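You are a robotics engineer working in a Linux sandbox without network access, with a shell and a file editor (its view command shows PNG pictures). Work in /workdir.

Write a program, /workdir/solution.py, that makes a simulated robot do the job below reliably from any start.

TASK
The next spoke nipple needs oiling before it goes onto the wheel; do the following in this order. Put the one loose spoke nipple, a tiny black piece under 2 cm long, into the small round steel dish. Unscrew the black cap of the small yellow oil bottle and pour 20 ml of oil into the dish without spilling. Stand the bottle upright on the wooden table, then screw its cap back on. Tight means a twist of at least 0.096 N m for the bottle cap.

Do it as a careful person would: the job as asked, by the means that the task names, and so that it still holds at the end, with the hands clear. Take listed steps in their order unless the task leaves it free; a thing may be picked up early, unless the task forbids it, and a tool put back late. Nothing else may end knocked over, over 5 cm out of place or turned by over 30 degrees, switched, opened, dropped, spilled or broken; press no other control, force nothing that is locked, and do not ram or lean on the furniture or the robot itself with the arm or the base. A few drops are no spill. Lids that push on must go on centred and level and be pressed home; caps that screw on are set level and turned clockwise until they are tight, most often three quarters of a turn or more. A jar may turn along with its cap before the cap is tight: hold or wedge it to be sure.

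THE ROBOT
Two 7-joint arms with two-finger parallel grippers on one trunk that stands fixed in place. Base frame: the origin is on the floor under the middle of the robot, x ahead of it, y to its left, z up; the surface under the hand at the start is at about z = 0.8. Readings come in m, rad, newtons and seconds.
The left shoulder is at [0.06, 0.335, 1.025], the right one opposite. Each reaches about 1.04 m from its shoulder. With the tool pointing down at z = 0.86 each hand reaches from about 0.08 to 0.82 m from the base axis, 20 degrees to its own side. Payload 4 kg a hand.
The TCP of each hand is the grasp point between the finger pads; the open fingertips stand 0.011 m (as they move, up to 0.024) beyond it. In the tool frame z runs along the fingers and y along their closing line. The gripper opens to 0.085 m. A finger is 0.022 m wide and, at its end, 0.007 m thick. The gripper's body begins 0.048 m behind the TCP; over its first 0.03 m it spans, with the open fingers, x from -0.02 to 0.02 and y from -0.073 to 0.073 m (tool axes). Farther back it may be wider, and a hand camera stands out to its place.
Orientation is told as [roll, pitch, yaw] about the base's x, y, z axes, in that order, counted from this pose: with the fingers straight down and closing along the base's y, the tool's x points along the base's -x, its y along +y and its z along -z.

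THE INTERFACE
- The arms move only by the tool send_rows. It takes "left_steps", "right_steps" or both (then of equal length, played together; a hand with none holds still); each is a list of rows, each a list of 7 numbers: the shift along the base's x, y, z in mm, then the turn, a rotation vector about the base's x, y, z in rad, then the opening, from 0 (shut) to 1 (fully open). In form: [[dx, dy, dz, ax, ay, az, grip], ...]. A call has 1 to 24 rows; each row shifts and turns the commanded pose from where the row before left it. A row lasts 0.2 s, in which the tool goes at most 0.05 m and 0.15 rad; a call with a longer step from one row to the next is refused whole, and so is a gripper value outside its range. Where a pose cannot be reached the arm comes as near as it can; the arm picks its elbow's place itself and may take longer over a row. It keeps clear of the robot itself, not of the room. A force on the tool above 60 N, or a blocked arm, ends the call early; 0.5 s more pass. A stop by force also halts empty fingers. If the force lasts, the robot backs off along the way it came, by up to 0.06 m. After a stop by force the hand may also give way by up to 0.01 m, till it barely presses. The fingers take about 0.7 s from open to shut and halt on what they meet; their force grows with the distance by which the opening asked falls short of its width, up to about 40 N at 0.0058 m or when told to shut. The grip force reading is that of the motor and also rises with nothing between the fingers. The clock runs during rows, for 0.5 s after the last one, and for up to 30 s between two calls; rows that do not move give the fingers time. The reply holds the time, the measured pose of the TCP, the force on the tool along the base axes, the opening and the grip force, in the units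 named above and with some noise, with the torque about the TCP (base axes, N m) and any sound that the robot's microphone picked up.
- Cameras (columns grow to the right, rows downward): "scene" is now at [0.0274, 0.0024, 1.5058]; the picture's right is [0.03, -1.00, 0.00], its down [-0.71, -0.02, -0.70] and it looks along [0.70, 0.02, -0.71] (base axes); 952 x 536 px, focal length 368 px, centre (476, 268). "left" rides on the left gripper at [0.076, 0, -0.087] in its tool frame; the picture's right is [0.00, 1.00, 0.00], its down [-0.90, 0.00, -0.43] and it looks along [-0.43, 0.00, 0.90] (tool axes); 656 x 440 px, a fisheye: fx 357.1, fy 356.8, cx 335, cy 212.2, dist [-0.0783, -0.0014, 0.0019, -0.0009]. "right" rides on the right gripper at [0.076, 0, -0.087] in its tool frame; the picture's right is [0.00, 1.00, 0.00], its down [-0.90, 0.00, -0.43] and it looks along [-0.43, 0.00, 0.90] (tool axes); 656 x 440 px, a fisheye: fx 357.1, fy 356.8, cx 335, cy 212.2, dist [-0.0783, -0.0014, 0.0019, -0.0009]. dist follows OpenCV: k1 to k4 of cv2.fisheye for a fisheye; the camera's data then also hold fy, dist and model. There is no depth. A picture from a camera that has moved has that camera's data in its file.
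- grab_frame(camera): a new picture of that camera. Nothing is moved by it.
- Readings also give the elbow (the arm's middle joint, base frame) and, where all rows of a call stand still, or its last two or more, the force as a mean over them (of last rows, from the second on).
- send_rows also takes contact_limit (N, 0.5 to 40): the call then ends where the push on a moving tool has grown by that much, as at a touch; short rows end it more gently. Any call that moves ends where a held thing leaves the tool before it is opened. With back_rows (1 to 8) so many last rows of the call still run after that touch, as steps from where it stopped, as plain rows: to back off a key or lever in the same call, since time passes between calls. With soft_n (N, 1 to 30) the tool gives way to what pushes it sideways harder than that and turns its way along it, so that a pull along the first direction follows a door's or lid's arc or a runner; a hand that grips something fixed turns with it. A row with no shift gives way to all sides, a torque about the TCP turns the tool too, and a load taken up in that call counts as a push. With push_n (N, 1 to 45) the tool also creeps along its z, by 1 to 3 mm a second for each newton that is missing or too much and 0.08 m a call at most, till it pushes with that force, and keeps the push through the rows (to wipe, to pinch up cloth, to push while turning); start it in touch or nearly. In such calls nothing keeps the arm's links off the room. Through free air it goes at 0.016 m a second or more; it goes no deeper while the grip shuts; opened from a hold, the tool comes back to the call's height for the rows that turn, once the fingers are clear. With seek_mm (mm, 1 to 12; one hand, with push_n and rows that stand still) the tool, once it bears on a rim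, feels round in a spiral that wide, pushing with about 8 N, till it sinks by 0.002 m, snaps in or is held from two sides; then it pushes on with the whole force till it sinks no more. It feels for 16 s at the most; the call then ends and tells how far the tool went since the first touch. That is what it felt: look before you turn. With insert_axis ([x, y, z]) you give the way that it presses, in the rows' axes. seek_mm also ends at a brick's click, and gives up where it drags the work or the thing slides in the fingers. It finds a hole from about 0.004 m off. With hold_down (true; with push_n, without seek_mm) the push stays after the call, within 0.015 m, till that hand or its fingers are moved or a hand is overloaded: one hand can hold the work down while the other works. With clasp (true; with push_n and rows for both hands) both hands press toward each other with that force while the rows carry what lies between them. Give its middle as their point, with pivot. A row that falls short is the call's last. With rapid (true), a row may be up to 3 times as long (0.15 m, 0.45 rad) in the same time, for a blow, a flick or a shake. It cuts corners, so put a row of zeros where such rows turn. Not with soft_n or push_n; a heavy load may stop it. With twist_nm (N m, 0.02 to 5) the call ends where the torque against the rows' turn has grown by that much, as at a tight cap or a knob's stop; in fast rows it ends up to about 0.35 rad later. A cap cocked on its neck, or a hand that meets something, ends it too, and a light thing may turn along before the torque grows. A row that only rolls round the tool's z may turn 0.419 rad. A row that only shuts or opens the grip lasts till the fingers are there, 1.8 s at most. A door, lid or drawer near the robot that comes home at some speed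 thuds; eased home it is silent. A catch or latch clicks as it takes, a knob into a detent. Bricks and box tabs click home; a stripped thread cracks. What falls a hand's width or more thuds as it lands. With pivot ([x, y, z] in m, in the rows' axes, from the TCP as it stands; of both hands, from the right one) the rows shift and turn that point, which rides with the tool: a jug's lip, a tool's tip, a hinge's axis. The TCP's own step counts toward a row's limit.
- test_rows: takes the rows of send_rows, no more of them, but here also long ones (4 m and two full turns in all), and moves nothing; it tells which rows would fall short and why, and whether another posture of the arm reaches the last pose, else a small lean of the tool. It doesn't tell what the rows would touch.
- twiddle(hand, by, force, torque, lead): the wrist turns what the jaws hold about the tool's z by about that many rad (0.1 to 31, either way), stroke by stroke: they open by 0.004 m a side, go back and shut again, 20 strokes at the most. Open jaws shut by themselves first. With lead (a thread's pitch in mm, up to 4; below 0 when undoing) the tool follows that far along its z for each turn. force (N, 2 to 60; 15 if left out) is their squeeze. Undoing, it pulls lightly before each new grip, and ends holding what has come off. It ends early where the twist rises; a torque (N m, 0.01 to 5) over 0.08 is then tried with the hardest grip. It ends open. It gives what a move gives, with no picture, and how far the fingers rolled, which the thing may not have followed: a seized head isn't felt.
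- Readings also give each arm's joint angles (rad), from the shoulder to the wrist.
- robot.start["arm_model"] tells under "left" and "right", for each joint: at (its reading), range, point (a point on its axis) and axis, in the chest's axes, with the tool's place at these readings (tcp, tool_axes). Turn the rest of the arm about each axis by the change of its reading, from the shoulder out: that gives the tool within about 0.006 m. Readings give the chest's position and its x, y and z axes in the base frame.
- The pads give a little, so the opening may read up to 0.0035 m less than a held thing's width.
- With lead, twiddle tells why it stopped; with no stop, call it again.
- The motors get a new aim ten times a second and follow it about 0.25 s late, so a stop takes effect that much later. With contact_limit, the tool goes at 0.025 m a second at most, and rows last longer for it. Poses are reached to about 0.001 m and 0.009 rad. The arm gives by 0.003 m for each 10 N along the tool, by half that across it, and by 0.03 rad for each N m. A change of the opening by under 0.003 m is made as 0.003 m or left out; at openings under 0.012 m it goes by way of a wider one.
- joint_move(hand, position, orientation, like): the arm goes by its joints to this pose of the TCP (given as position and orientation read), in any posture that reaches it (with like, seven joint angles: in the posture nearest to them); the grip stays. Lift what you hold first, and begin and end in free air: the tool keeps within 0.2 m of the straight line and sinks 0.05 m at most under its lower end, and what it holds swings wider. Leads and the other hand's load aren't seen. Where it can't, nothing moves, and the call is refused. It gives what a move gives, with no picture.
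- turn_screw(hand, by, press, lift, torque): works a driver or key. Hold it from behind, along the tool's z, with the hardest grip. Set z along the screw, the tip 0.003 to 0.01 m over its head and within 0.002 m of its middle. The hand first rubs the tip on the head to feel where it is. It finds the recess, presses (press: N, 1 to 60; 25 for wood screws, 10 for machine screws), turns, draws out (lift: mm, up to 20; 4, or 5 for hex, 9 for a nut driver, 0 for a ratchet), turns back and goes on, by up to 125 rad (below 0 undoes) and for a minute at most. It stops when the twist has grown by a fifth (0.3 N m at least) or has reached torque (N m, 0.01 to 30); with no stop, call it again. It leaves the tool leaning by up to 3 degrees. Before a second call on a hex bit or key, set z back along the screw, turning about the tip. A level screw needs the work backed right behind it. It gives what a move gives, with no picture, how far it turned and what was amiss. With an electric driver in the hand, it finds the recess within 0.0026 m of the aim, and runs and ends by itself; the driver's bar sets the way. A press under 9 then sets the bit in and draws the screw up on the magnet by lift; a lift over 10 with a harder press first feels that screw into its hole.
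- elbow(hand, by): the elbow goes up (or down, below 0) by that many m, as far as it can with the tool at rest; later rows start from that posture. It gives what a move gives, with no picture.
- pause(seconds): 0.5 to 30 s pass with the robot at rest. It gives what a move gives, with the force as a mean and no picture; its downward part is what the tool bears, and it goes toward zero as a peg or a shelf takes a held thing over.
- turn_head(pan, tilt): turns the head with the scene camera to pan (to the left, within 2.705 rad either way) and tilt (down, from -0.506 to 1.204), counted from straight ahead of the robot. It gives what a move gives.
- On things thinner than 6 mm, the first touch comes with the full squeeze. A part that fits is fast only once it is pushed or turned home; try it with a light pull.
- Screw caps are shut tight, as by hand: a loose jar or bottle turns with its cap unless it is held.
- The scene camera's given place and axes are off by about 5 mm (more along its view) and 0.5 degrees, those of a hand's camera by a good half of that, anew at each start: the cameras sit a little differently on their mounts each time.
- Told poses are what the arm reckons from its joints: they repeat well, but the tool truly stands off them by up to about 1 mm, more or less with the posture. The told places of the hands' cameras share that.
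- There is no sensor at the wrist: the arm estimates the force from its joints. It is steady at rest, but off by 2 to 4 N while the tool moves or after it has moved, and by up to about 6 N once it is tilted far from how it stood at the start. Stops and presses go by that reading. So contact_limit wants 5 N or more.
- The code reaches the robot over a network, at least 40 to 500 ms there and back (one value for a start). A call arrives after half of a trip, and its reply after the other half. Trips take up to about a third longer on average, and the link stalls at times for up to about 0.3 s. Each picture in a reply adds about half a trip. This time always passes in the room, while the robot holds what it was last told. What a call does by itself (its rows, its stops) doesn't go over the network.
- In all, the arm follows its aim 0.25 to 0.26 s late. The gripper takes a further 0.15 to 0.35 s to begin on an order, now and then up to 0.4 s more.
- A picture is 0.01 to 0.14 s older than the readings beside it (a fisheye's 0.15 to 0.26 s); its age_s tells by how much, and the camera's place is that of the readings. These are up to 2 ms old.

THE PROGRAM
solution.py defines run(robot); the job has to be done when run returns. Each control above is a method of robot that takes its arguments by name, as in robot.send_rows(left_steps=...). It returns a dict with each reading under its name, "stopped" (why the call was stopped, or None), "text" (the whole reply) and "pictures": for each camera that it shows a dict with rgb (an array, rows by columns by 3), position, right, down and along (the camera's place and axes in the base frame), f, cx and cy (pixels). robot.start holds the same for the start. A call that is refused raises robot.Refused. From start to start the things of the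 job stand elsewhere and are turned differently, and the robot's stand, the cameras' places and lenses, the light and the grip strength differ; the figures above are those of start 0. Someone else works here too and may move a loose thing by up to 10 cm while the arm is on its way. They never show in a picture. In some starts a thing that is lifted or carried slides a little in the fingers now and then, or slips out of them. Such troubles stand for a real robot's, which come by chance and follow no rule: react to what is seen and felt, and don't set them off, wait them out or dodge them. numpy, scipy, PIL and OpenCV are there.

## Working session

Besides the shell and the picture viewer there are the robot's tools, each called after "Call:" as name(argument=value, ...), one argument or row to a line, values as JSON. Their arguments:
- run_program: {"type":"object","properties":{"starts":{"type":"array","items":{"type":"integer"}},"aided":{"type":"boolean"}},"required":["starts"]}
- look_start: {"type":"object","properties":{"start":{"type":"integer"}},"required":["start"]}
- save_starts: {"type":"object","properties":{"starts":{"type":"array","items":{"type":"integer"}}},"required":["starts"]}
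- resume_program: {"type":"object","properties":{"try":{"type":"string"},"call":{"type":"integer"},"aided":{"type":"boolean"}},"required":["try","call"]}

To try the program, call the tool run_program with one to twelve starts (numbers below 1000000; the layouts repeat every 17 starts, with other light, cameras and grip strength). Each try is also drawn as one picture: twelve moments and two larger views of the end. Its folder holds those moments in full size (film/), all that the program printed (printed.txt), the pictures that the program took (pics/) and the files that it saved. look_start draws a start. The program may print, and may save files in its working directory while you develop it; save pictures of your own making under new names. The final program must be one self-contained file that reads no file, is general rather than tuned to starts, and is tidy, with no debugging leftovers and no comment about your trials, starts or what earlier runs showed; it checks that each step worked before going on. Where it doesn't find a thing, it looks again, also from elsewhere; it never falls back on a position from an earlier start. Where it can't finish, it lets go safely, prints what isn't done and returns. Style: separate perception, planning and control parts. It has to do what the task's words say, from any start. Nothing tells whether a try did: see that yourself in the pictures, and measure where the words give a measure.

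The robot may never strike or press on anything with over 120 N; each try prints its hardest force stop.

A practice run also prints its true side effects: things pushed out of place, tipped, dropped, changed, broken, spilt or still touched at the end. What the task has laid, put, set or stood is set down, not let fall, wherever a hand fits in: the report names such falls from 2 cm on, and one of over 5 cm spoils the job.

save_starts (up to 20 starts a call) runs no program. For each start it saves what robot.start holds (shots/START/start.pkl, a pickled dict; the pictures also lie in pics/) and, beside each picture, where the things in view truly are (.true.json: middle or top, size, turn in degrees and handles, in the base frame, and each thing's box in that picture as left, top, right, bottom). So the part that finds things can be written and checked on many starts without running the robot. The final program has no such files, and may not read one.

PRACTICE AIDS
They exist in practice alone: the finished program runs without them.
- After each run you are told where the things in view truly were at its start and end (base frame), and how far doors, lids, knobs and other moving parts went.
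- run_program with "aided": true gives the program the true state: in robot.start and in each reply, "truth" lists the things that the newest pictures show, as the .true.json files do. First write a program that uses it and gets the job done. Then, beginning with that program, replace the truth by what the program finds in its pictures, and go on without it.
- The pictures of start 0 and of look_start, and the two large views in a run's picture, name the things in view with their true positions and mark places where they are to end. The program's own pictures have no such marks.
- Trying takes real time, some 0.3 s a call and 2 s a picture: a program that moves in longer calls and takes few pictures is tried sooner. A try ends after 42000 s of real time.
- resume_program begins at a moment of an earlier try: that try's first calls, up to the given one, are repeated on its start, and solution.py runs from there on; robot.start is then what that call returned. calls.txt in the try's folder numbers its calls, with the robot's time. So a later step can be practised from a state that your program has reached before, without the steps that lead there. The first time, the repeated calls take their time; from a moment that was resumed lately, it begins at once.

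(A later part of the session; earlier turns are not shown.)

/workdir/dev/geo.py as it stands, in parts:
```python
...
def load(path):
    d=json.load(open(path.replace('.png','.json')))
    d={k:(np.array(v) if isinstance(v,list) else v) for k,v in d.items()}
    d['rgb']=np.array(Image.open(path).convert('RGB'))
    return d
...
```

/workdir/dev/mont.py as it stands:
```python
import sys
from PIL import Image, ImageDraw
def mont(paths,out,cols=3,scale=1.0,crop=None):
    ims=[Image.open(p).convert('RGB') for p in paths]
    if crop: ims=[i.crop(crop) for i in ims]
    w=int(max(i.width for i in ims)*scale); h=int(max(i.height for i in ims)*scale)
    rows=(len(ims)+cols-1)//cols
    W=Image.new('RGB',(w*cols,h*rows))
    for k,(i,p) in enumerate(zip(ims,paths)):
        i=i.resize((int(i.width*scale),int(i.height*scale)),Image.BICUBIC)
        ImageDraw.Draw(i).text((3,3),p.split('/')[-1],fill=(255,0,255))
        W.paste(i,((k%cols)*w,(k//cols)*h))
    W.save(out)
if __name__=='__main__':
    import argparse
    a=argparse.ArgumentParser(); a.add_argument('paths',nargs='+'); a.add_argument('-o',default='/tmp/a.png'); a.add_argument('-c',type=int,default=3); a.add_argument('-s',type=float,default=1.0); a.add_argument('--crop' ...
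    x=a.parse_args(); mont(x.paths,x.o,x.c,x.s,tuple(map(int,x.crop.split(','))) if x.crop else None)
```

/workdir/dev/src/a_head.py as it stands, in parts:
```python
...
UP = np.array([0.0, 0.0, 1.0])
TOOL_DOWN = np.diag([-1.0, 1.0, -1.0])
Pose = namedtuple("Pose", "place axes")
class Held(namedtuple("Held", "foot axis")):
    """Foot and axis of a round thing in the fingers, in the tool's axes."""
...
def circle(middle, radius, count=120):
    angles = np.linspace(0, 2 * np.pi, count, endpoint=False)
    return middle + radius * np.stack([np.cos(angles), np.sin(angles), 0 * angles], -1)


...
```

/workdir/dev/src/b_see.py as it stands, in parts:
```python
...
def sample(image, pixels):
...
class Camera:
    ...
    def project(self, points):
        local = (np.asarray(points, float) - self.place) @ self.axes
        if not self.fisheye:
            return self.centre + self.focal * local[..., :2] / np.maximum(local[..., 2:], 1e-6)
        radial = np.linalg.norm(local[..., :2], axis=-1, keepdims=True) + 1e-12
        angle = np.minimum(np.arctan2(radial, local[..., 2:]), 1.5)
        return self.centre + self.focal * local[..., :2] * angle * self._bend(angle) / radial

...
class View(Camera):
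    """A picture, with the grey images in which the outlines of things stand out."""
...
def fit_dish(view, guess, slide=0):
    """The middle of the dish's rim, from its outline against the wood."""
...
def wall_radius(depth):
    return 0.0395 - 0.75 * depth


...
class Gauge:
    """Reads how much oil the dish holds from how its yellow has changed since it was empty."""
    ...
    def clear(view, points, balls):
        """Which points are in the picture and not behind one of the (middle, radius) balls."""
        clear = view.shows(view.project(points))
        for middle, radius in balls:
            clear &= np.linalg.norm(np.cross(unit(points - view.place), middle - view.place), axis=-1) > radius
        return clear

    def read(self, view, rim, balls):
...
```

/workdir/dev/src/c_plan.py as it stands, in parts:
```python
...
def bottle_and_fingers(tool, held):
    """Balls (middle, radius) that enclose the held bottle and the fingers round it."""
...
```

Call:
run_program(
  starts=[35,39,41,44],
  aided=true,
)

```text
start 35: the program ran to its end; ended at 307 s after 194 calls; force stops 0; side effects: none; picture: runs/013_start35/film.png
truly, at the start (base frame, m): nipple dish middle [0.39, -0.059, 0.811], turned 72.0 degrees; oil bottle middle [0.553, 0.281, 0.846], turned -53.0 degrees; lacing table top [0.69, 0.07, 0.8], turned -90.0 degrees; bottle cap middle [0.553, 0.281, 0.888], turned -53.0 degrees; spoke middle [0.612, 0.134, 0.802], turned 4.0 degrees; spoke middle [0.598, 0.144, 0.802], turned 176.0 degrees; spoke middle [0.639, 0.118, 0.802], turned 4.0 degrees; spoke middle [0.626, 0.135, 0.802], turned 177.0 degrees; spoke middle [0.667, 0.129, 0.802], turned 4.0 degrees; spoke middle [0.654, 0.147, 0.802], turned 5.0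 degrees; spoke middle [0.681, 0.136, 0.802], turned 177.0 degrees; spoke middle [0.695, 0.128, 0.802], turned 177.0 degrees; spoke middle [0.71, 0.122, 0.802], turned 178.0 degrees
truly, at the end (base frame, m): nipple dish middle [0.39, -0.059, 0.811], turned 72.0 degrees; oil bottle middle [0.529, -0.696, 0.924], turned -120.0 degrees; lacing table top [0.69, 0.07, 0.8], turned -90.0 degrees; bottle cap middle [0.529, -0.696, 0.967], turned -31.0 degrees; kitchen scale tare button middle [0.495, -0.624, 0.879], slid to -0.0 (shut 0.0, open 0.002); kitchen scale middle [0.55, -0.71, 0.869], turned 180.0 degrees; spoke middle [0.598, 0.144, 0.802], turned 176.0 degrees; spoke middle [0.612, 0.134, 0.802], turned 4.0 degrees; spoke middle [0.626, 0.135, 0.802], turned 177.0 degrees; spoke middle [0.639, 0.118, 0.802], turned 4.0 degrees; spoke middle [0.654, 0.147, 0.802], turned 5.0 degrees; spoke middle [0.667, 0.129, 0.802], turned 4.0 degrees; spoke middle [0.681, 0.136, 0.802], turned 177.0 degrees; spoke middle [0.695, 0.128, 0.802], turned 177.0 degrees; large sprocket middle [0.28, -0.68, 0.861], turned -90.0 degrees; spoke middle [0.71, 0.122, 0.802], turned 178.0 degrees
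truly, parts that move: kitchen scale tare button slides from 0 (shut) to 2 (open) mm: -0 at the start, -0 to -0 on the way, -0 at the end
Done, with about 26 ml of oil in the dish.

start 39: the program ran to its end; ended at 333 s after 207 calls; force stops 0; side effects: none; picture: runs/013_start39/film.png
truly, at the start (base frame, m): nipple dish middle [0.407, -0.072, 0.811], turned -97.0 degrees; oil bottle middle [0.521, 0.261, 0.846], turned -54.0 degrees; lacing table top [0.69, -0.03, 0.8], turned -90.0 degrees; bottle cap middle [0.521, 0.261, 0.888], turned -54.0 degrees; spoke middle [0.598, 0.044, 0.802], turned 176.0 degrees; spoke middle [0.612, 0.034, 0.802], turned 4.0 degrees; spoke middle [0.626, 0.035, 0.802], turned 177.0 degrees; spoke middle [0.654, 0.047, 0.802], turned 5.0 degrees; spoke middle [0.639, 0.018, 0.802], turned 4.0 degrees; spoke middle [0.667, 0.029, 0.802], turned 4.0 degrees; spoke middle [0.681, 0.036, 0.802], turned 177.0 degrees; spoke middle [0.695, 0.028, 0.802], turned 177.0 degrees
truly, at the end (base frame, m): nipple dish middle [0.407, -0.072, 0.811], turned -97.0 degrees; oil bottle middle [0.531, -0.797, 0.924], turned -121.0 degrees; lacing table top [0.69, -0.03, 0.8], turned -90.0 degrees; bottle cap middle [0.531, -0.797, 0.967], turned -33.0 degrees; kitchen scale tare button middle [0.495, -0.724, 0.879], slid to -0.0 (shut 0.0, open 0.002); kitchen scale middle [0.55, -0.81, 0.869], turned 180.0 degrees; spoke middle [0.598, 0.044, 0.802], turned 176.0 degrees; spoke middle [0.612, 0.034, 0.802], turned 4.0 degrees; spoke middle [0.626, 0.035, 0.802], turned 177.0 degrees; large sprocket middle [0.28, -0.78, 0.861], turned -90.0 degrees; spoke middle [0.654, 0.047, 0.802], turned 5.0 degrees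; spoke middle [0.639, 0.018, 0.802], turned 4.0 degrees; pliers middle [0.402, -0.997, 0.868], turned 10.0 degrees; spoke middle [0.667, 0.029, 0.802], turned 4.0 degrees; flat screwdriver middle [0.83, -0.73, 0.875], turned 5.0 degrees; spoke middle [0.681, 0.036, 0.802], turned 177.0 degrees
truly, parts that move: kitchen scale tare button slides from 0 (shut) to 2 (open) mm: -0 at the start, -0 to -0 on the way, -0 at the end
Done, with about 28 ml of oil in the dish.

start 41: the program ran to its end; ended at 76 s after 53 calls; force stops 0; side effects: none; picture: runs/013_start41/film.png
truly, at the start (base frame, m): spoke nipple middle [0.557, -0.121, 0.803], turned -91.0 degrees; nipple dish middle [0.412, -0.12, 0.811], turned -83.0 degrees; oil bottle middle [0.504, 0.184, 0.846], turned 22.0 degrees; lacing table top [0.69, 0.07, 0.8], turned -90.0 degrees; bottle cap middle [0.504, 0.184, 0.888], turned 22.0 degrees; spoke middle [0.598, 0.144, 0.802], turned 176.0 degrees; spoke middle [0.612, 0.134, 0.802], turned 4.0 degrees; spoke middle [0.626, 0.135, 0.802], turned 177.0 degrees; spoke middle [0.654, 0.147, 0.802], turned 5.0 degrees; spoke middle [0.639, 0.118, 0.802], turned 4.0 degrees; spoke middle [0.667, 0.129, 0.802], turned 4.0 degrees; spoke middle [0.681, 0.136, 0.802], turned 177.0 degrees; spoke middle [0.695, 0.128, 0.802], turned 177.0 degrees; spoke middle [0.71, 0.122, 0.802], turned 178.0 degrees; spoke middle [0.724, 0.124, 0.802], turned 178.0 degrees; spoke middle [0.736, 0.132, 0.802], turned 178.0 degrees
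truly, at the end (base frame, m): spoke nipple middle [0.411, -0.121, 0.81], turned -78.0 degrees; nipple dish middle [0.412, -0.12, 0.811], turned -83.0 degrees; oil bottle middle [0.527, -0.694, 0.924], turned -46.0 degrees; lacing table top [0.69, 0.07, 0.8], turned -90.0 degrees; bottle cap middle [0.527, -0.694, 0.966], turned -46.0 degrees; kitchen scale tare button middle [0.495, -0.624, 0.879], slid to -0.0 (shut 0.0, open 0.002); kitchen scale middle [0.55, -0.71, 0.869], turned 180.0 degrees; large sprocket middle [0.28, -0.68, 0.861], turned -90.0 degrees; spoke middle [0.598, 0.144, 0.802], turned 176.0 degrees; spoke middle [0.612, 0.134, 0.802], turned 4.0 degrees; pliers middle [0.402, -0.897, 0.868], turned 10.0 degrees; spoke middle [0.626, 0.135, 0.802], turned 177.0 degrees; flat screwdriver middle [0.83, -0.63, 0.875], turned 5.0 degrees; small sprocket middle [0.28, -0.8, 0.861], turned -90.0 degrees; spoke middle [0.654, 0.147, 0.802], turned 5.0 degrees; spoke middle [0.639, 0.118, 0.802], turned 4.0 degrees
truly, parts that move: kitchen scale tare button slides from 0 (shut) to 2 (open) mm: -0 at the start, -0 to -0 on the way, -0 at the end; nipple box lid turns from 0 (shut) to 150 (open) degrees: -0 at the start, -0 to -0 on the way, -0 at the end
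Setback: the left hand fell short of its place.
Setback: the left hand fell short of its place.
Setback: the left hand fell short of its place.
Setback: the left hand fell short of its place.
Setback: the left hand fell short of its place.
Not done: unscrew the cap; pour the oil; stand the bottle on the table; screw the cap back on.

start 44: the program ran to its end; ended at 316 s after 219 calls; force stops 0; side effects: none; picture: runs/013_start44/film.png
truly, at the start (base frame, m): nipple dish middle [0.432, -0.149, 0.811], turned -168.0 degrees; oil bottle middle [0.396, 0.119, 0.846], turned -47.0 degrees; lacing table top [0.69, 0.02, 0.8], turned -90.0 degrees; bottle cap middle [0.396, 0.119, 0.888], turned -47.0 degrees; spoke middle [0.598, 0.094, 0.802], turned 176.0 degrees; spoke middle [0.612, 0.084, 0.802], turned 4.0 degrees; spoke middle [0.626, 0.085, 0.802], turned 177.0 degrees; spoke middle [0.639, 0.068, 0.802], turned 4.0 degrees; spoke middle [0.654, 0.097, 0.802], turned 5.0 degrees; spoke middle [0.667, 0.079, 0.802], turned 4.0 degrees; spoke middle [0.681, 0.086, 0.802], turned 177.0 degrees; spoke middle [0.695, 0.078, 0.802], turned 177.0 degrees; spoke middle [0.71, 0.072, 0.802], turned 178.0 degrees; spoke middle [0.724, 0.074, 0.802], turned 178.0 degrees
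truly, at the end (base frame, m): nipple dish middle [0.432, -0.149, 0.811], turned -168.0 degrees; oil bottle middle [0.529, -0.746, 0.924], turned -114.0 degrees; lacing table top [0.69, 0.02, 0.8], turned -90.0 degrees; bottle cap middle [0.529, -0.746, 0.967], turned -24.0 degrees; kitchen scale tare button middle [0.495, -0.674, 0.879], slid to -0.0 (shut 0.0, open 0.002); kitchen scale middle [0.55, -0.76, 0.869], turned 180.0 degrees; spoke middle [0.598, 0.094, 0.802], turned 176.0 degrees; spoke middle [0.612, 0.084, 0.802], turned 4.0 degrees; spoke middle [0.626, 0.085, 0.802], turned 177.0 degrees; large sprocket middle [0.28, -0.73, 0.861], turned -90.0 degrees; spoke middle [0.639, 0.068, 0.802], turned 4.0 degrees; spoke middle [0.654, 0.097, 0.802], turned 5.0 degrees; pliers middle [0.402, -0.947, 0.868], turned 10.0 degrees; flat screwdriver middle [0.83, -0.68, 0.875], turned 5.0 degrees; spoke middle [0.667, 0.079, 0.802], turned 4.0 degrees; small sprocket middle [0.28, -0.85, 0.861], turned -90.0 degrees
truly, parts that move: kitchen scale tare button slides from 0 (shut) to 2 (open) mm: -0 at the start, -0 to -0 on the way, -0 at the end; nipple box lid turns from 0 (shut) to 150 (open) degrees: -0 at the start, -0 to -0 on the way, -0 at the end
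Done, with about 31 ml of oil in the dish.
```

```bash
cd /workdir; sed -n '/STEP unscrew/,$p' runs/013_start41/log.txt | cut -c1-420 | head -8; for s in 35 39 44; do echo == $s;  grep " pour " runs/013_start$s/log.txt | awk '{$1="";$3="";print}' | sed 's/oil [0-9.]*//; s/\[ *//; s/\]//g' | awk '$3>0 {printf "%s %s %s %s %s | ",$1,$2,$3,$4,$5} END {print ""}'; done;  python3 dev/mont.py runs/013_start{35,39,44}/weight_{before,after}.png -s 0.8 -c 6 --crop 270,40,500,220
```

```text
[ 25  29.9] STEP unscrew_cap
[ 28  36.6] send_rows left [0.4681 0.354  1.005 ] w 0.0853 q7 -3.0610 left hand out of reach, approached as far as the arm can: row 10 (row 10: joint 6, 7 at its end (1 is at the shoulder); short by 0.011 m and 0.122 rad)
[ 28  36.6] SETBACK the left hand fell short of its place
[ 28  36.6] STEP unscrew_cap
[ 29  37.8] send_rows left [0.4669 0.3515 1.0015] w 0.0853 q7 -3.0630 left hand out of reach, approached as far as the arm can: row 2 (row 2: joint 6, 7 at its end (1 is at the shoulder); short by 0.007 m and 0.07 rad)
[ 29  37.8] SETBACK the left hand fell short of its place
[ 29  37.8] STEP unscrew_cap
[ 30  38.8] send_rows left [0.466  0.3498 0.9972] w 0.0853 q7 -3.0700 left hand out of reach, approached as far as the arm can: row 2 (row 2: joint 6, 7 at its end (1 is at the shoulder); short by 0.007 m and 0.07 rad)
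== 35
89 pour 84.00 0. -0. | 91 pour 85.00 0. -0. | 93 pour 86.00 0. -0. | 95 pour 87.00 0. -0. | 97 pour 88.00 0. -0. | 99 pour 89.00 0. -0. | 171.5 91.00 0.03 0. 0. | 172.4 92.00 0.11 0. 0. | 174.0 92.00 0.43 0.05 0. | 174.9 93.00 0.55 0.16 0. | 176.5 93.00 0.79 0.23 0. | 177.4 94.00 0.9 0.25 13.9 | 179.0 94.00 0.98 0.29 13.9 | 179.9 95.00 0.98 0.3 13.9 | 181.5 95.00 0.97 0.31 13.79 | 182.4 96.00 0.98 0.32 13.15 | 184.0 96.00 0.98 0.34 11.47 | 184.9 97.00 0.98 0.36 10.91 | 186.5 97.00 0.98 0.39 10.06 | 187.4 98.00 0.99 0.39 9.24 | 189.0 98.00 0.99 0.42 8.85 | 191.2 hold 0.99 0.44 8.44 | 193.4 hold 0.99 0.49 6.45 | 195.7 hold 0.99 0.48 6.46 | 197.9 hold 0.99 0.48 6.43 | 199.7 back 0.99 0.49 6.41 | 201.9 rest 1. 0.49 6.42 | 204.2 rest 0.99 0.49 6.43 | 206.3 up 0.99 0.48 6.36 | 208.5 beside 0.99 0.49 6.54 | 
== 39
89 pour 84.00 0. -0. | 91 pour 85.00 0. -0. | 93 pour 86.00 0. -0. | 95 pour 87.00 0. -0. | 97 pour 88.00 0. -0. | 99 pour 89.00 0. 0. | 178.8 90.00 0.01 0. 0. | 179.9 91.00 0.03 0. 0. | 181.0 92.00 0.19 0. 0. | 182.7 92.00 0.47 0.08 0. | 183.8 93.00 0.56 0.15 0. | 185.5 93.00 0.81 0.22 0. | 186.6 94.00 0.85 0.24 13.9 | 188.3 94.00 0.97 0.29 13.9 | 189.4 95.00 0.98 0.3 13.9 | 191.1 95.00 0.97 0.31 12.78 | 192.2 96.00 0.97 0.32 12.12 | 193.9 96.00 0.98 0.34 11.34 | 195.0 97.00 0.99 0.35 10.92 | 196.7 97.00 0.99 0.38 9.98 | 197.8 98.00 0.99 0.4 9.3 | 199.5 98.00 0.99 0.42 8.74 | 200.6 99.00 0.99 0.43 8.66 | 202.3 99.00 0.99 0.44 8.56 | 203.4 100.00 0.99 0.45 8.19 | 205.1 100.00 0.99 0.46 8.01 | 207.6 hold 1. 0.47 7.73 | 210.0 hold 1. 0.52 5.84 | 212.4 hold 1. 0.52 5.84 | 214.8 hold 1. 0.52 5.93 | 216.7 back 1. 0.53 5.91 | 219.1 rest 1. 0.53 5.87 | 221.5 rest 1. 0.53 5.89 | 223.8 up 0.99 0.51 5.84 | 226.3 beside 1. 0.53 5.96 | 
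== 44
82 pour 84.00 0. -0. | 84 pour 85.00 0. 0. | 86 pour 86.00 0. -0. | 88 pour 87.00 0. 0. | 90 pour 88.00 0. 0. | 92 pour 89.00 0. -0. | 94 pour 90.00 0. -0. | 96 pour 91.00 0. -0. | 98 pour 92.00 0. 0. | 164.8 94.00 0.02 0. 0. | 165.7 95.00 0.11 0. 0. | 167.2 95.00 0.5 0.12 0. | 168.2 96.00 0.66 0.17 0. | 169.7 96.00 0.85 0.22 13.9 | 170.8 97.00 0.9 0.25 13.9 | 172.3 97.00 0.95 0.28 13.9 | 173.2 98.00 0.97 0.29 13.9 | 174.8 98.00 0.96 0.31 13.73 | 175.7 99.00 0.98 0.31 12.87 | 177.2 99.00 0.98 0.33 11.8 | 178.2 100.00 0.98 0.34 11.48 | 179.7 100.00 0.98 0.37 9.78 | 180.6 101.00 0.99 0.38 9.04 | 182.1 101.00 0.99 0.4 8.79 | 183.0 102.00 0.99 0.41 8.74 | 184.6 102.00 0.99 0.43 8.38 | 185.5 103.00 0.99 0.44 8.28 | 187.0 103.00 1. 0.45 7.63 | 187.9 104.00 0.99 0.46 7.55 | 189.5 104.00 1. 0.47 7.29 | 190.4 105.00 1. 0.47 7.28 | 191.9 105.00 1. 0.53 5.69 | 192.8 106.00 1. 0.54 5.53 | 194.4 106.00 1. 0.54 5.46 | 195.3 107.00 1. 0.54 5.38 | 196.9 107.00 1. 0.56 5.3 | 199.1 hold 1. 0.56 5.29 | 201.3 hold 1. 0.56 5.24 | 203.6 hold 1. 0.56 5.34 | 205.8 hold 1. 0.56 5.32 | 207.5 back 1. 0.56 5.12 | 209.8 rest 1. 0.56 5.24 | 212.0 rest 1. 0.56 5.19 | 214.4 up 1. 0.55 5.25 | 216.5 beside 1. 0.56 5.29 | 
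```

View /tmp/a.png

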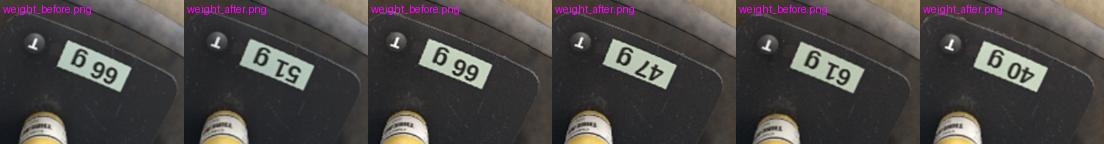

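```bash
cd /workdir; python3 - <<'E'
import pickle,numpy as np
np.set_printoptions(precision=2,suppress=True,linewidth=200)
for s in range(0,18):
    d=pickle.load(open(f'/workdir/shots/{s}/start.pkl','rb'))
    print(s,np.array(d['left_position']),np.array(d['left_joint angles']),np.array(d['right_position']),np.array(d['right_joint angles']))
print([j['range'] for j in d['arm_model']['left']['joints']] if 'joints' in d['arm_model']['left'] else d['arm_model']['left'])
E
head -30 runs/013_start41/calls.txt | cut -c1-200 | sed -n '1,3p;26,30p'
```

```text
0 [0.38 0.27 1.14] [ 0.08  0.02 -0.12  1.54  0.    1.58  2.94] [ 0.37 -0.08  1.15] [ 0.66  0.19 -0.02  1.33  0.    1.62  2.47]
1 [0.39 0.24 1.14] [ 0.04  0.08 -0.24  1.46  0.02  1.6   2.85] [ 0.37 -0.05  1.17] [ 0.7   0.25 -0.02  1.18  0.01  1.71  2.42]
2 [0.45 0.31 1.11] [-0.78  0.43 -1.3   1.43  0.41  1.59  2.66] [ 0.44 -0.13  1.08] [ 0.08  0.35 -0.59  1.38  0.2   1.47  2.47]
3 [0.45 0.3  1.1 ] [-0.46  0.26 -0.71  1.45  0.17  1.49  2.89] [ 0.37 -0.05  1.15] [ 0.66  0.27 -0.11  1.21  0.03  1.66  2.38]
4 [0.4  0.23 1.16] [-0.07  0.13 -0.43  1.36  0.05  1.67  2.79] [ 0.35 -0.13  1.17] [ 0.59  0.11 -0.01  1.33  0.    1.7   2.54]
5 [0.41 0.21 1.11] [-0.17  0.19 -0.63  1.47  0.11  1.52  2.69] [ 0.43 -0.16  1.1 ] [-0.16  0.31 -0.81  1.42  0.23  1.5   2.5 ]
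6 [0.38 0.26 1.16] [ 0.07  0.04 -0.15  1.45  0.01  1.66  2.93] [ 0.36 -0.1   1.16] [ 0.59  0.17 -0.07  1.32  0.01  1.66  2.48]
7 [0.46 0.29 1.08] [-0.49  0.31 -0.81  1.48  0.22  1.45  2.82] [ 0.42 -0.19  1.09] [-0.37  0.32 -1.03  1.48  0.28  1.5   2.48]
8 [0.42 0.18 1.12] [-0.11  0.23 -0.64  1.41  0.14  1.54  2.62] [ 0.35 -0.15  1.18] [ 0.48  0.07 -0.09  1.38  0.01  1.7   2.57]
9 [0.41 0.2  1.15] [ 0.01  0.17 -0.42  1.35  0.07  1.63  2.72] [ 0.44 -0.14  1.12] [ 0.08  0.31 -0.56  1.29  0.16  1.59  2.53]
10 [0.44 0.12 1.12] [ 0.12  0.34 -0.56  1.26  0.17  1.59  2.5 ] [ 0.41 -0.21  1.13] [-0.53  0.31 -1.19  1.41  0.28  1.61  2.51]
11 [0.42 0.2  1.1 ] [-0.49  0.36 -1.21  1.49  0.34  1.52  2.43] [ 0.44 -0.15  1.09] [-0.04  0.32 -0.68  1.42  0.2   1.47  2.5 ]
12 [0.4  0.22 1.17] [-0.01  0.13 -0.38  1.34  0.05  1.68  2.79] [ 0.45 -0.1   1.11] [ 0.34  0.36 -0.31  1.22  0.11  1.58  2.51]
13 [0.44 0.32 1.12] [-0.87  0.56 -1.56  1.43  0.56  1.69  2.52] [ 0.37 -0.04  1.11] [ 0.76  0.28  0.02  1.32 -0.    1.54  2.4 ]
14 [0.41 0.22 1.1 ] [-0.29  0.18 -0.73  1.53  0.12  1.48  2.7 ] [ 0.36 -0.1   1.14] [ 0.61  0.16 -0.04  1.37  0.01  1.61  2.49]
15 [0.54 0.07 1.07] [ 0.3   0.61 -0.4   0.97  0.22  1.6   2.51] [ 0.44 -0.31  1.12] [-0.85  0.48 -1.44  1.41  0.48  1.65  2.61]
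16 [0.42 0.19 1.16] [ 0.08  0.2  -0.38  1.3   0.07  1.66  2.69] [ 0.42 -0.2   1.09] [-0.49  0.37 -1.2   1.52  0.34  1.49  2.42]
17 [0.48 0.26 1.08] [-0.12  0.29 -0.39  1.44  0.11  1.44  2.88] [ 0.44 -0.13  1.1 ] [ 0.06  0.33 -0.6   1.35  0.18  1.52  2.49]
{'at': [-0.12374, 0.28903, -0.38537, 1.43641, 0.10751, 1.43745, 2.88032], 'range': [[-3.05433, 3.05433], [-2.19911, 2.19911], [-3.05433, 3.05433], [0.03491, 2.53073], [-3.05433, 3.05433], [-2.04204, 2.04204], [-3.05433, 3.05433]], 'point': [[0.06, 0.33, -0.1284], [0.0593, 0.3353, 0.0], [0.1181, 0.3491, 0.2017], [0.176, 0.3503, 0.404], [0.374, 0.2907, 0.3769], [0.4754, 0.2634, 0.3627], [0.4752, 0.2631, 0.1953]], 'axis': [[0.0, 0.0, -1.0], [-0.1234, 0.9924, 0.0], [0.2829, 0.0352, 0.9585], [0.2432, 0.964, -0.1071], [0.9573, -0.2563, -0.1334], [0.2585, 0.966, -0.0008], [-0.0006, -0.0006, -1.0]], 'slides': [False, False, False, False, False, False, False], 'tcp': [0.4751, 0.263, 0.0532], 'tool_axes': [[-1.0, 0.0003, 0.0006], [0.0003, 1.0, -0.0006], [-0.0006, -0.0006, -1.0]]}
1 3.0 s send_rows
2 5.1 s send_rows
3 5.3 s grab_frame
26 31.5 s send_rows
27 34.0 s send_rows
28 36.6 s send_rows
29 37.8 s send_rows
30 38.8 s send_rows
```

```bash
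cd /workdir; head -14 runs/013_start41/log.txt | cut -c1-330; grep -h "out of reach" runs/01[0-3]*/log.txt | grep -v "q7 -3.0" | cut -c1-250 | head; grep -n "mount left" runs/013_start41/log.txt
```

```text
[  0   0.0] mount left [ 0.7991 -3.2005 -0.5467  0.7036  0.026  -2.2102] 0.8700
[  0   0.0] mount right [ 2.2338 -1.6949  0.6186  0.855   0.7029 -1.2862] 1.0000
[  0   0.0] STEP put_nipple_in_dish
[  3   5.1] sight nipple <0.5577 -0.1214 0.8030 s0.93> <0.6752 -0.2777 0.8030 s0.19> T [0.557, -0.121, 0.803] tilt 83 z [0.797, 0.808]
[  5   7.0] confirm nipple <0.5563 -0.1214 0.8030 s0.94> <0.5791 -0.1467 0.8030 s0.21> T [0.557, -0.121, 0.803] tilt 83 z [0.797, 0.808]
[  7   8.5] confirm nipple <0.5570 -0.1208 0.8030 s0.91> <0.5576 -0.1385 0.8030 s0.16> T [0.557, -0.121, 0.803] tilt 83 z [0.797, 0.808]
[ 11  13.8] send_rows right [ 0.5567 -0.1206  0.8242] w 0.0235 q7 2.3600 stopped in row 6 (right hand): TOUCH
[ 16  19.3] sight dish <0.4110 -0.1197 0.8203 s0.95> <0.5062 -0.1290 0.8203 s0.13> T [0.412, -0.12, 0.811] tilt 0 z [0.8, 0.821]
[ 18  21.1] follow dish <0.4111 -0.1200 0.8200 s0.82>
[ 20  24.6] send_rows right [ 0.4105 -0.1207  0.832 ] w 0.0064 q7 2.3180 stopped in row 6 (right hand): TOUCH
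[ 25  29.9] sight dish <0.4112 -0.1199 0.8203 s0.99> T [0.412, -0.12, 0.811] tilt 0 z [0.8, 0.821]
[ 25  29.9] in dish <0.4109 -0.1213 0.8103 s0.94> <0.4407 -0.1348 0.8103 s0.26> <0.3831 -0.1527 0.8103 s0.17>
[ 25  29.9] STEP unscrew_cap
[ 28  36.6] send_rows left [0.4681 0.354  1.005 ] w 0.0853 q7 -3.0610 left hand out of reach, approached as far as the arm can: row 10 (row 10: joint 6, 7 at its end (1 is at the shoulder); short by 0.011 m and 0.122 rad)
[ 44  63.2] send_rows right [ 0.6671 -0.18    1.1   ] w 0.0853 q7 2.8590 right hand out of reach, approached as far as the arm can: row 10 (row 10: joint 6 at its end (1 is at the shoulder); short by 0.009 m and 0.0 rad)
[ 46  65.2] send_rows right [ 0.6672 -0.1807  1.1007] w 0.0853 q7 2.8660 right hand out of reach, approached as far as the arm can: row 1 (row 1: joint 6 at its end (1 is at the shoulder); short by 0.008 m and 0.0 rad)
[ 48  67.3] send_rows right [ 0.6678 -0.1795  1.1004] w 0.0853 q7 2.8610 right hand out of reach, approached as far as the arm can: row 1 (row 1: joint 6 at its end (1 is at the shoulder); short by 0.008 m and 0.0 rad)
1:[  0   0.0] mount left [ 0.7991 -3.2005 -0.5467  0.7036  0.026  -2.2102] 0.8700
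```

Call:
save_starts(
  starts=[41],
)

```text
shots/41: start.pkl, pics/000_scene.true.json, pics/000_right.true.json, pics/000_left.true.json
```

```bash
cd /workdir; python3 - <<'E'
import pickle,numpy as np,glob,os
np.set_printoptions(precision=2,suppress=True,linewidth=200)
for s in [41]+list(range(18,37)):
    d=pickle.load(open(f'/workdir/shots/{s}/start.pkl','rb'))
    if s==41 or d['left_joint angles'][6]<2.4 or d['left_joint angles'][6]>2.95 or d['right_joint angles'][6]<2.3: print(s,np.array(d['left_position']),np.array(d['left_joint angles']),np.array(d['right_position']),np.array(d['right_joint angles']))
E
sed -n '14,30p' runs/013_start41/log.txt | cut -c1-200
```

```text
41 [0.46 0.29 1.1 ] [ 1.    0.4   1.36  1.48 -0.39  1.57 -2.8 ] [ 0.44 -0.12  1.08] [ 0.19  0.34 -0.46  1.38  0.15  1.45  2.5 ]
23 [0.48 0.37 1.1 ] [ 0.55  0.34  0.95  1.4  -0.27  1.54 -2.76] [ 0.44 -0.12  1.08] [ 0.19  0.34 -0.45  1.37  0.15  1.46  2.5 ]
30 [0.48 0.4  1.08] [ 0.35  0.32  0.73  1.42 -0.21  1.48 -2.77] [ 0.38 -0.01  1.05] [ 0.77  0.34 -0.03  1.43  0.01  1.37  2.34]
31 [0.51 0.36 1.08] [ 0.63  0.51  1.19  1.35 -0.47  1.58 -2.64] [ 0.37 -0.06  1.16] [ 0.69  0.24 -0.04  1.22  0.01  1.68  2.42]
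35 [0.4  0.24 1.17] [ 2.32 -0.52  1.33  1.4   0.52  1.83  2.27] [ 0.45 -0.1   1.08] [ 0.29  0.37 -0.38  1.32  0.13  1.48  2.49]
36 [0.48 0.26 1.08] [ 2.44 -0.63  1.63  1.46  0.63  1.63  2.39] [ 0.43 -0.17  1.15] [-0.01  0.26 -0.59  1.27  0.14  1.66  2.6 ]
[ 28  36.6] send_rows left [0.4681 0.354  1.005 ] w 0.0853 q7 -3.0610 left hand out of reach, approached as far as the arm can: row 10 (row 10: joint 6, 7 at its end (1 is at the shoulder); short by 0
[ 28  36.6] SETBACK the left hand fell short of its place
[ 28  36.6] STEP unscrew_cap
[ 29  37.8] send_rows left [0.4669 0.3515 1.0015] w 0.0853 q7 -3.0630 left hand out of reach, approached as far as the arm can: row 2 (row 2: joint 6, 7 at its end (1 is at the shoulder); short by 0.0
[ 29  37.8] SETBACK the left hand fell short of its place
[ 29  37.8] STEP unscrew_cap
[ 30  38.8] send_rows left [0.466  0.3498 0.9972] w 0.0853 q7 -3.0700 left hand out of reach, approached as far as the arm can: row 2 (row 2: joint 6, 7 at its end (1 is at the shoulder); short by 0.0
[ 30  38.8] SETBACK the left hand fell short of its place
[ 30  38.8] STEP unscrew_cap
[ 31  39.9] send_rows left [0.4657 0.3476 0.9937] w 0.0853 q7 -3.0720 left hand out of reach, approached as far as the arm can: row 2 (row 2: joint 6, 7 at its end (1 is at the shoulder); short by 0.0
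[ 31  39.9] SETBACK the left hand fell short of its place
[ 31  39.9] STEP unscrew_cap
[ 32  40.9] send_rows left [0.4653 0.3459 0.9906] w 0.0853 q7 -3.0600 left hand out of reach, approached as far as the arm can: row 2 (row 2: joint 6, 7 at its end (1 is at the shoulder); short by 0.0
[ 32  40.9] SETBACK the left hand fell short of its place
[ 32  40.9] STEP clear_hands
[ 37  46.8] top view
[ 40  51.8] neck <0.5039 0.1839 0.7998 s0.97> left says [0.5024 0.1855 0.7999] T [0.504, 0.184, 0.846] tilt 0 z [0.8, 0.893]
```

```bash
cd /workdir/dev; cat > g1.py <<'E'
import sys,glob,pickle,re
exec(open('/workdir/dev/src/a_head.py').read()+open('/workdir/dev/src/b_see.py').read()+open('/workdir/dev/src/c_plan.py').read())
dbg=lambda *a:None
np.set_printoptions(precision=2,suppress=True,linewidth=220)
def frames(run):
    log=open(run+'/log.txt').read()
    tags={int(m.group(1)):m.group(2) for m in re.finditer(r'\[ *(\d+) +[\d.]+\] (?:pour )?(\S+) .*oil ',log)}
    out=[]
    for f in sorted(glob.glob(run+'/f*_right.pkl')):
        pic,rd,mount,held=pickle.load(open(f,'rb')); n=int(f.split('/f')[-1][:3])
        tool=Pose(np.array(rd['left_position']),Rotation.from_euler('xyz',rd['left_orientation']).as_matrix()@TOOL_DOWN)
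        out.append((n,tags.get(n,'dry'),View(pic,mount),tool,Held(*held),rd['t']))
    T=np.array(eval(re.search(r'sight dish.*T (\[[^]]*\])',log).group(1)))
    return out,T
E
cat > /tmp/t.py <<'E'
exec(open('/workdir/dev/g1.py').read())
from PIL import Image
rows=[]
for s in (35,39,44):
    F,T=frames('/workdir/runs/013_start%d'%s)
    rim=fit_dish(F[0][2],T,9).place
    D=np.arange(-0.003,0.016,0.0001)
    W=np.array([circle(rim-d*UP,wall_radius(d),360) for d in D])
    dry=sample(F[0][2].rgb,F[0][2].project(W))
    hold=[f for f in F if f[1]=='hold']
    row=[dry]
    for f in (F[F.index(hold[0])-3],F[-3]):
        row.append(sample(f[2].rgb,f[2].project(W)))
    wet=row[-1]
    a=np.log((dry[...,2]+3)/(dry[...,1]+3))-np.log((wet[...,2]+3)/(wet[...,1]+3))
    row.append(np.repeat(np.clip(a*250+30,0,255)[...,None],3,2))
    rows.append(np.hstack(row))
Image.fromarray(np.vstack(rows).astype(np.uint8)).save('/tmp/a.png')
E
python3 /tmp/t.py
```

```text
(no output)
```

View /tmp/a.png

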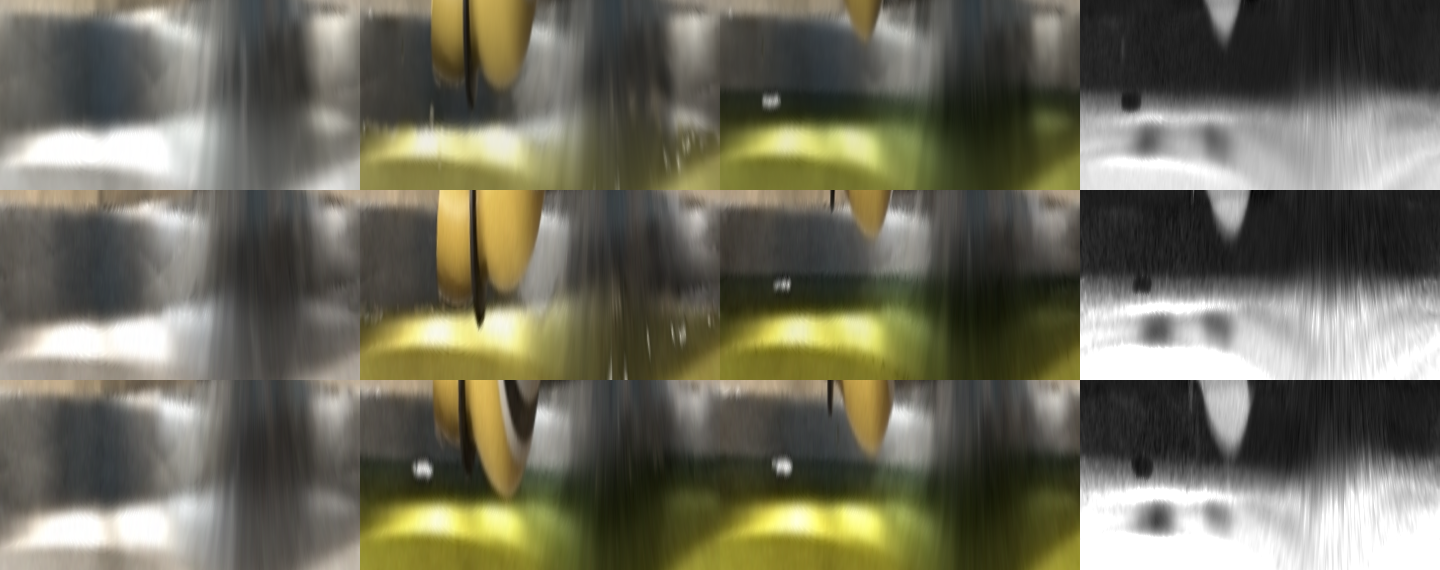

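```bash
cd /workdir/dev; cat > /tmp/t.py <<'E'
exec(open('/workdir/dev/g1.py').read())
import geo
def measure(dry,wet,rim,balls):
    D=np.arange(0.002,0.0115,0.0001); A=np.linspace(0,2*np.pi,180,endpoint=False)
    W=np.array([circle(rim-d*UP,wall_radius(d),180) for d in D])
    L=lambda v,P:np.log(sample(v.rgb,v.project(P))+4)
    d=L(dry,W)-L(wet,W)
    ends=wet.project(W[[0,-1]]); spans=np.linalg.norm(ends[1]-ends[0],axis=-1)
    us=Gauge.clear(wet,W[::15],balls).all(0)&(spans>0.45*spans.max())
    out=[]
    for sig in (d[...,0]+d[...,2], d[...,2]):
        g=ndimage.gaussian_filter1d(ndimage.gaussian_filter1d(sig,2,axis=1,mode='wrap'),4,axis=0,order=1,mode='nearest')
        med=np.median(g[:,us],1); out.append(D[med.argmax()]*1000)
        k=med.argmax(); lo=max(k-13,0); e=D[lo+g[lo:k+13].argmax(0)][us]*1000
        M=np.stack([np.ones(180),np.cos(A),np.sin(A)],1)[us]; w=np.ones(len(e))
        for _ in range(8):
            c=np.linalg.lstsq(M*w[:,None],e*w,rcond=None)[0]; w=1/np.sqrt(1+((e-M@c)/0.25)**2)
        out+=list(c)
    P=rim+Gauge.FLOOR; ok=Gauge.clear(wet,P,balls); f=(L(dry,P)-L(wet,P))[ok]
    return np.array(out),us.sum(),np.median(f[:,2]-f[:,1]),np.median(f[:,2]-f[:,0])
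for s,g in ((35,15),(39,19),(44,21)):
    F,T=frames('/workdir/runs/013_start%d'%s)
    for f in F[-9:]:
        rim=fit_dish(f[2],T,9).place
        print(s,g,f[1][:4],(rim-T)[:2]*1000,*['%.3f'%x if np.ndim(x)==0 else x for x in measure(F[0][2],f[2],rim,bottle_and_fingers(f[3],f[4]))])
P='/workdir/runs/012_start19/'
m=[l for l in open(P+'log.txt') if 'mount right' in l][-1]; mount=np.array([float(x) for x in re.search(r'right \[(.*)\]',m).group(1).split()])/1000
dry=View(geo.load(P+'pics/105_right.png'),mount); T=np.array([0.424,-0.035,0.81])
for n in (153,186):
    wet=View(geo.load(P+'pics/%d_right.png'%n),mount); rim=fit_dish(wet,T,9).place; print(19,13,n,(rim-T)[:2]*1000,measure(dry,wet,rim,[]))
E
python3 /tmp/t.py
```

```text
Traceback (most recent call last):
  File "/tmp/t.py", line 2, in <module>
    import geo
ModuleNotFoundError: No module named 'geo'
```

```bash
cd /workdir/dev; echo "sys.path.insert(0,'/workdir/dev')" >> g1.py; python3 /tmp/t.py
```

```text
35 15 hold [-1.24 -0.77] [9.4  9.35 0.23 0.99 9.3  9.33 0.22 0.88] 98.000 0.640 0.673
35 15 hold [-1.23 -0.76] [ 6.2   6.49 -0.44 -0.55  6.2   6.59 -0.45 -0.63] 98.000 0.736 0.733
35 15 hold [-1.25 -0.76] [ 6.2   6.5  -0.53 -0.32  6.3   6.63 -0.56 -0.44] 98.000 0.730 0.726
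35 15 hold [-1.25 -0.75] [ 6.2   6.51 -0.56 -0.25  6.2   6.58 -0.57 -0.46] 98.000 0.731 0.729
35 15 back [-1.26 -0.71] [ 6.    6.36 -0.47 -0.3   6.1   6.47 -0.53 -0.35] 114.000 0.737 0.734
35 15 rest [-1.28 -0.72] [ 6.1   6.36 -0.46 -0.27  6.1   6.47 -0.53 -0.34] 114.000 0.737 0.734
35 15 rest [-1.27 -0.74] [ 6.    6.35 -0.47 -0.28  6.1   6.47 -0.54 -0.32] 114.000 0.743 0.740
35 15 up [-1.16 -0.73] [ 6.1   6.51 -0.62  0.1   6.1   6.57 -0.67 -0.1 ] 67.000 0.729 0.728
35 15 besi [-1.35 -0.7 ] [ 6.2   6.16 -0.25 -0.03  6.2   6.23 -0.25 -0.06] 153.000 0.740 0.739
39 19 hold [-1.4  -1.43] [ 8.4   8.57  0.1  -0.66  8.3   8.57 -0.04 -0.24] 96.000 0.757 0.796
39 19 hold [-1.44 -1.42] [ 5.4   5.65 -0.32  0.18  5.4   5.78 -0.4   0.11] 96.000 0.891 0.898
39 19 hold [-1.44 -1.43] [ 5.2   5.61 -0.32  0.1   5.5   5.71 -0.33  0.12] 96.000 0.888 0.897
39 19 hold [-1.38 -1.46] [ 5.4   5.58 -0.2   0.13  5.4   5.64 -0.2   0.07] 96.000 0.877 0.884
39 19 back [-1.26 -1.48] [ 5.4   5.5  -0.12 -0.03  5.5   5.56 -0.14 -0.04] 115.000 0.889 0.896
39 19 rest [-1.28 -1.45] [ 5.4   5.51 -0.14 -0.01  5.5   5.58 -0.17 -0.03] 114.000 0.893 0.899
39 19 rest [-1.28 -1.47] [ 5.4   5.52 -0.16 -0.02  5.5   5.6  -0.19 -0.05] 114.000 0.896 0.904
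39 19 up [-1.33 -1.43] [ 5.3   5.57 -0.1   0.25  5.4   5.66 -0.12  0.25] 67.000 0.870 0.874
39 19 besi [-1.34 -1.47] [ 5.6   5.5  -0.13  0.06  5.6   5.55 -0.13  0.03] 154.000 0.890 0.896
44 21 hold [-0.59 -0.99] [ 4.7   5.21 -0.61 -0.26  4.7   5.22 -0.56 -0.31] 95.000 0.973 0.982
44 21 hold [-0.63 -0.97] [ 4.6   5.15 -0.58 -0.24  4.6   5.17 -0.55 -0.27] 95.000 0.990 1.002
44 21 hold [-0.6  -0.95] [ 4.7   5.2  -0.64 -0.23  4.8   5.28 -0.66 -0.28] 95.000 0.996 1.005
44 21 hold [-0.6 -1. ] [ 4.8   5.22 -0.66 -0.34  4.8   5.26 -0.64 -0.32] 95.000 0.983 0.993
44 21 back [-0.58 -0.93] [ 4.6   5.08 -0.54 -0.28  4.7   5.14 -0.56 -0.33] 108.000 0.990 0.999
44 21 rest [-0.6  -0.98] [ 4.7   5.14 -0.58 -0.35  4.7   5.17 -0.53 -0.4 ] 108.000 0.998 1.008
44 21 rest [-0.57 -0.97] [ 4.9   5.26 -0.66 -0.22  4.9   5.31 -0.68 -0.28] 108.000 0.993 1.001
44 21 up [-0.54 -0.93] [ 4.7   5.24 -0.64 -0.18  4.7   5.24 -0.59 -0.27] 71.000 0.992 1.000
44 21 besi [-0.64 -1.01] [ 4.9   4.9  -0.27 -0.19  4.9   4.95 -0.28 -0.24] 153.000 0.985 0.995
19 13 153 [-0.17 -0.55] (array([ 6.4 ,  6.37, -0.1 ,  0.19,  6.4 ,  6.43, -0.11,  0.15]), np.int64(154), np.float32(0.6940999), np.float32(0.68945575))
19 13 186 [-0.56  0.24] (array([ 6.2 ,  6.35, -0.16,  0.52,  6.4 ,  6.39, -0.16,  0.52]), np.int64(180), np.float32(0.6008482), np.float32(0.59375715))
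```

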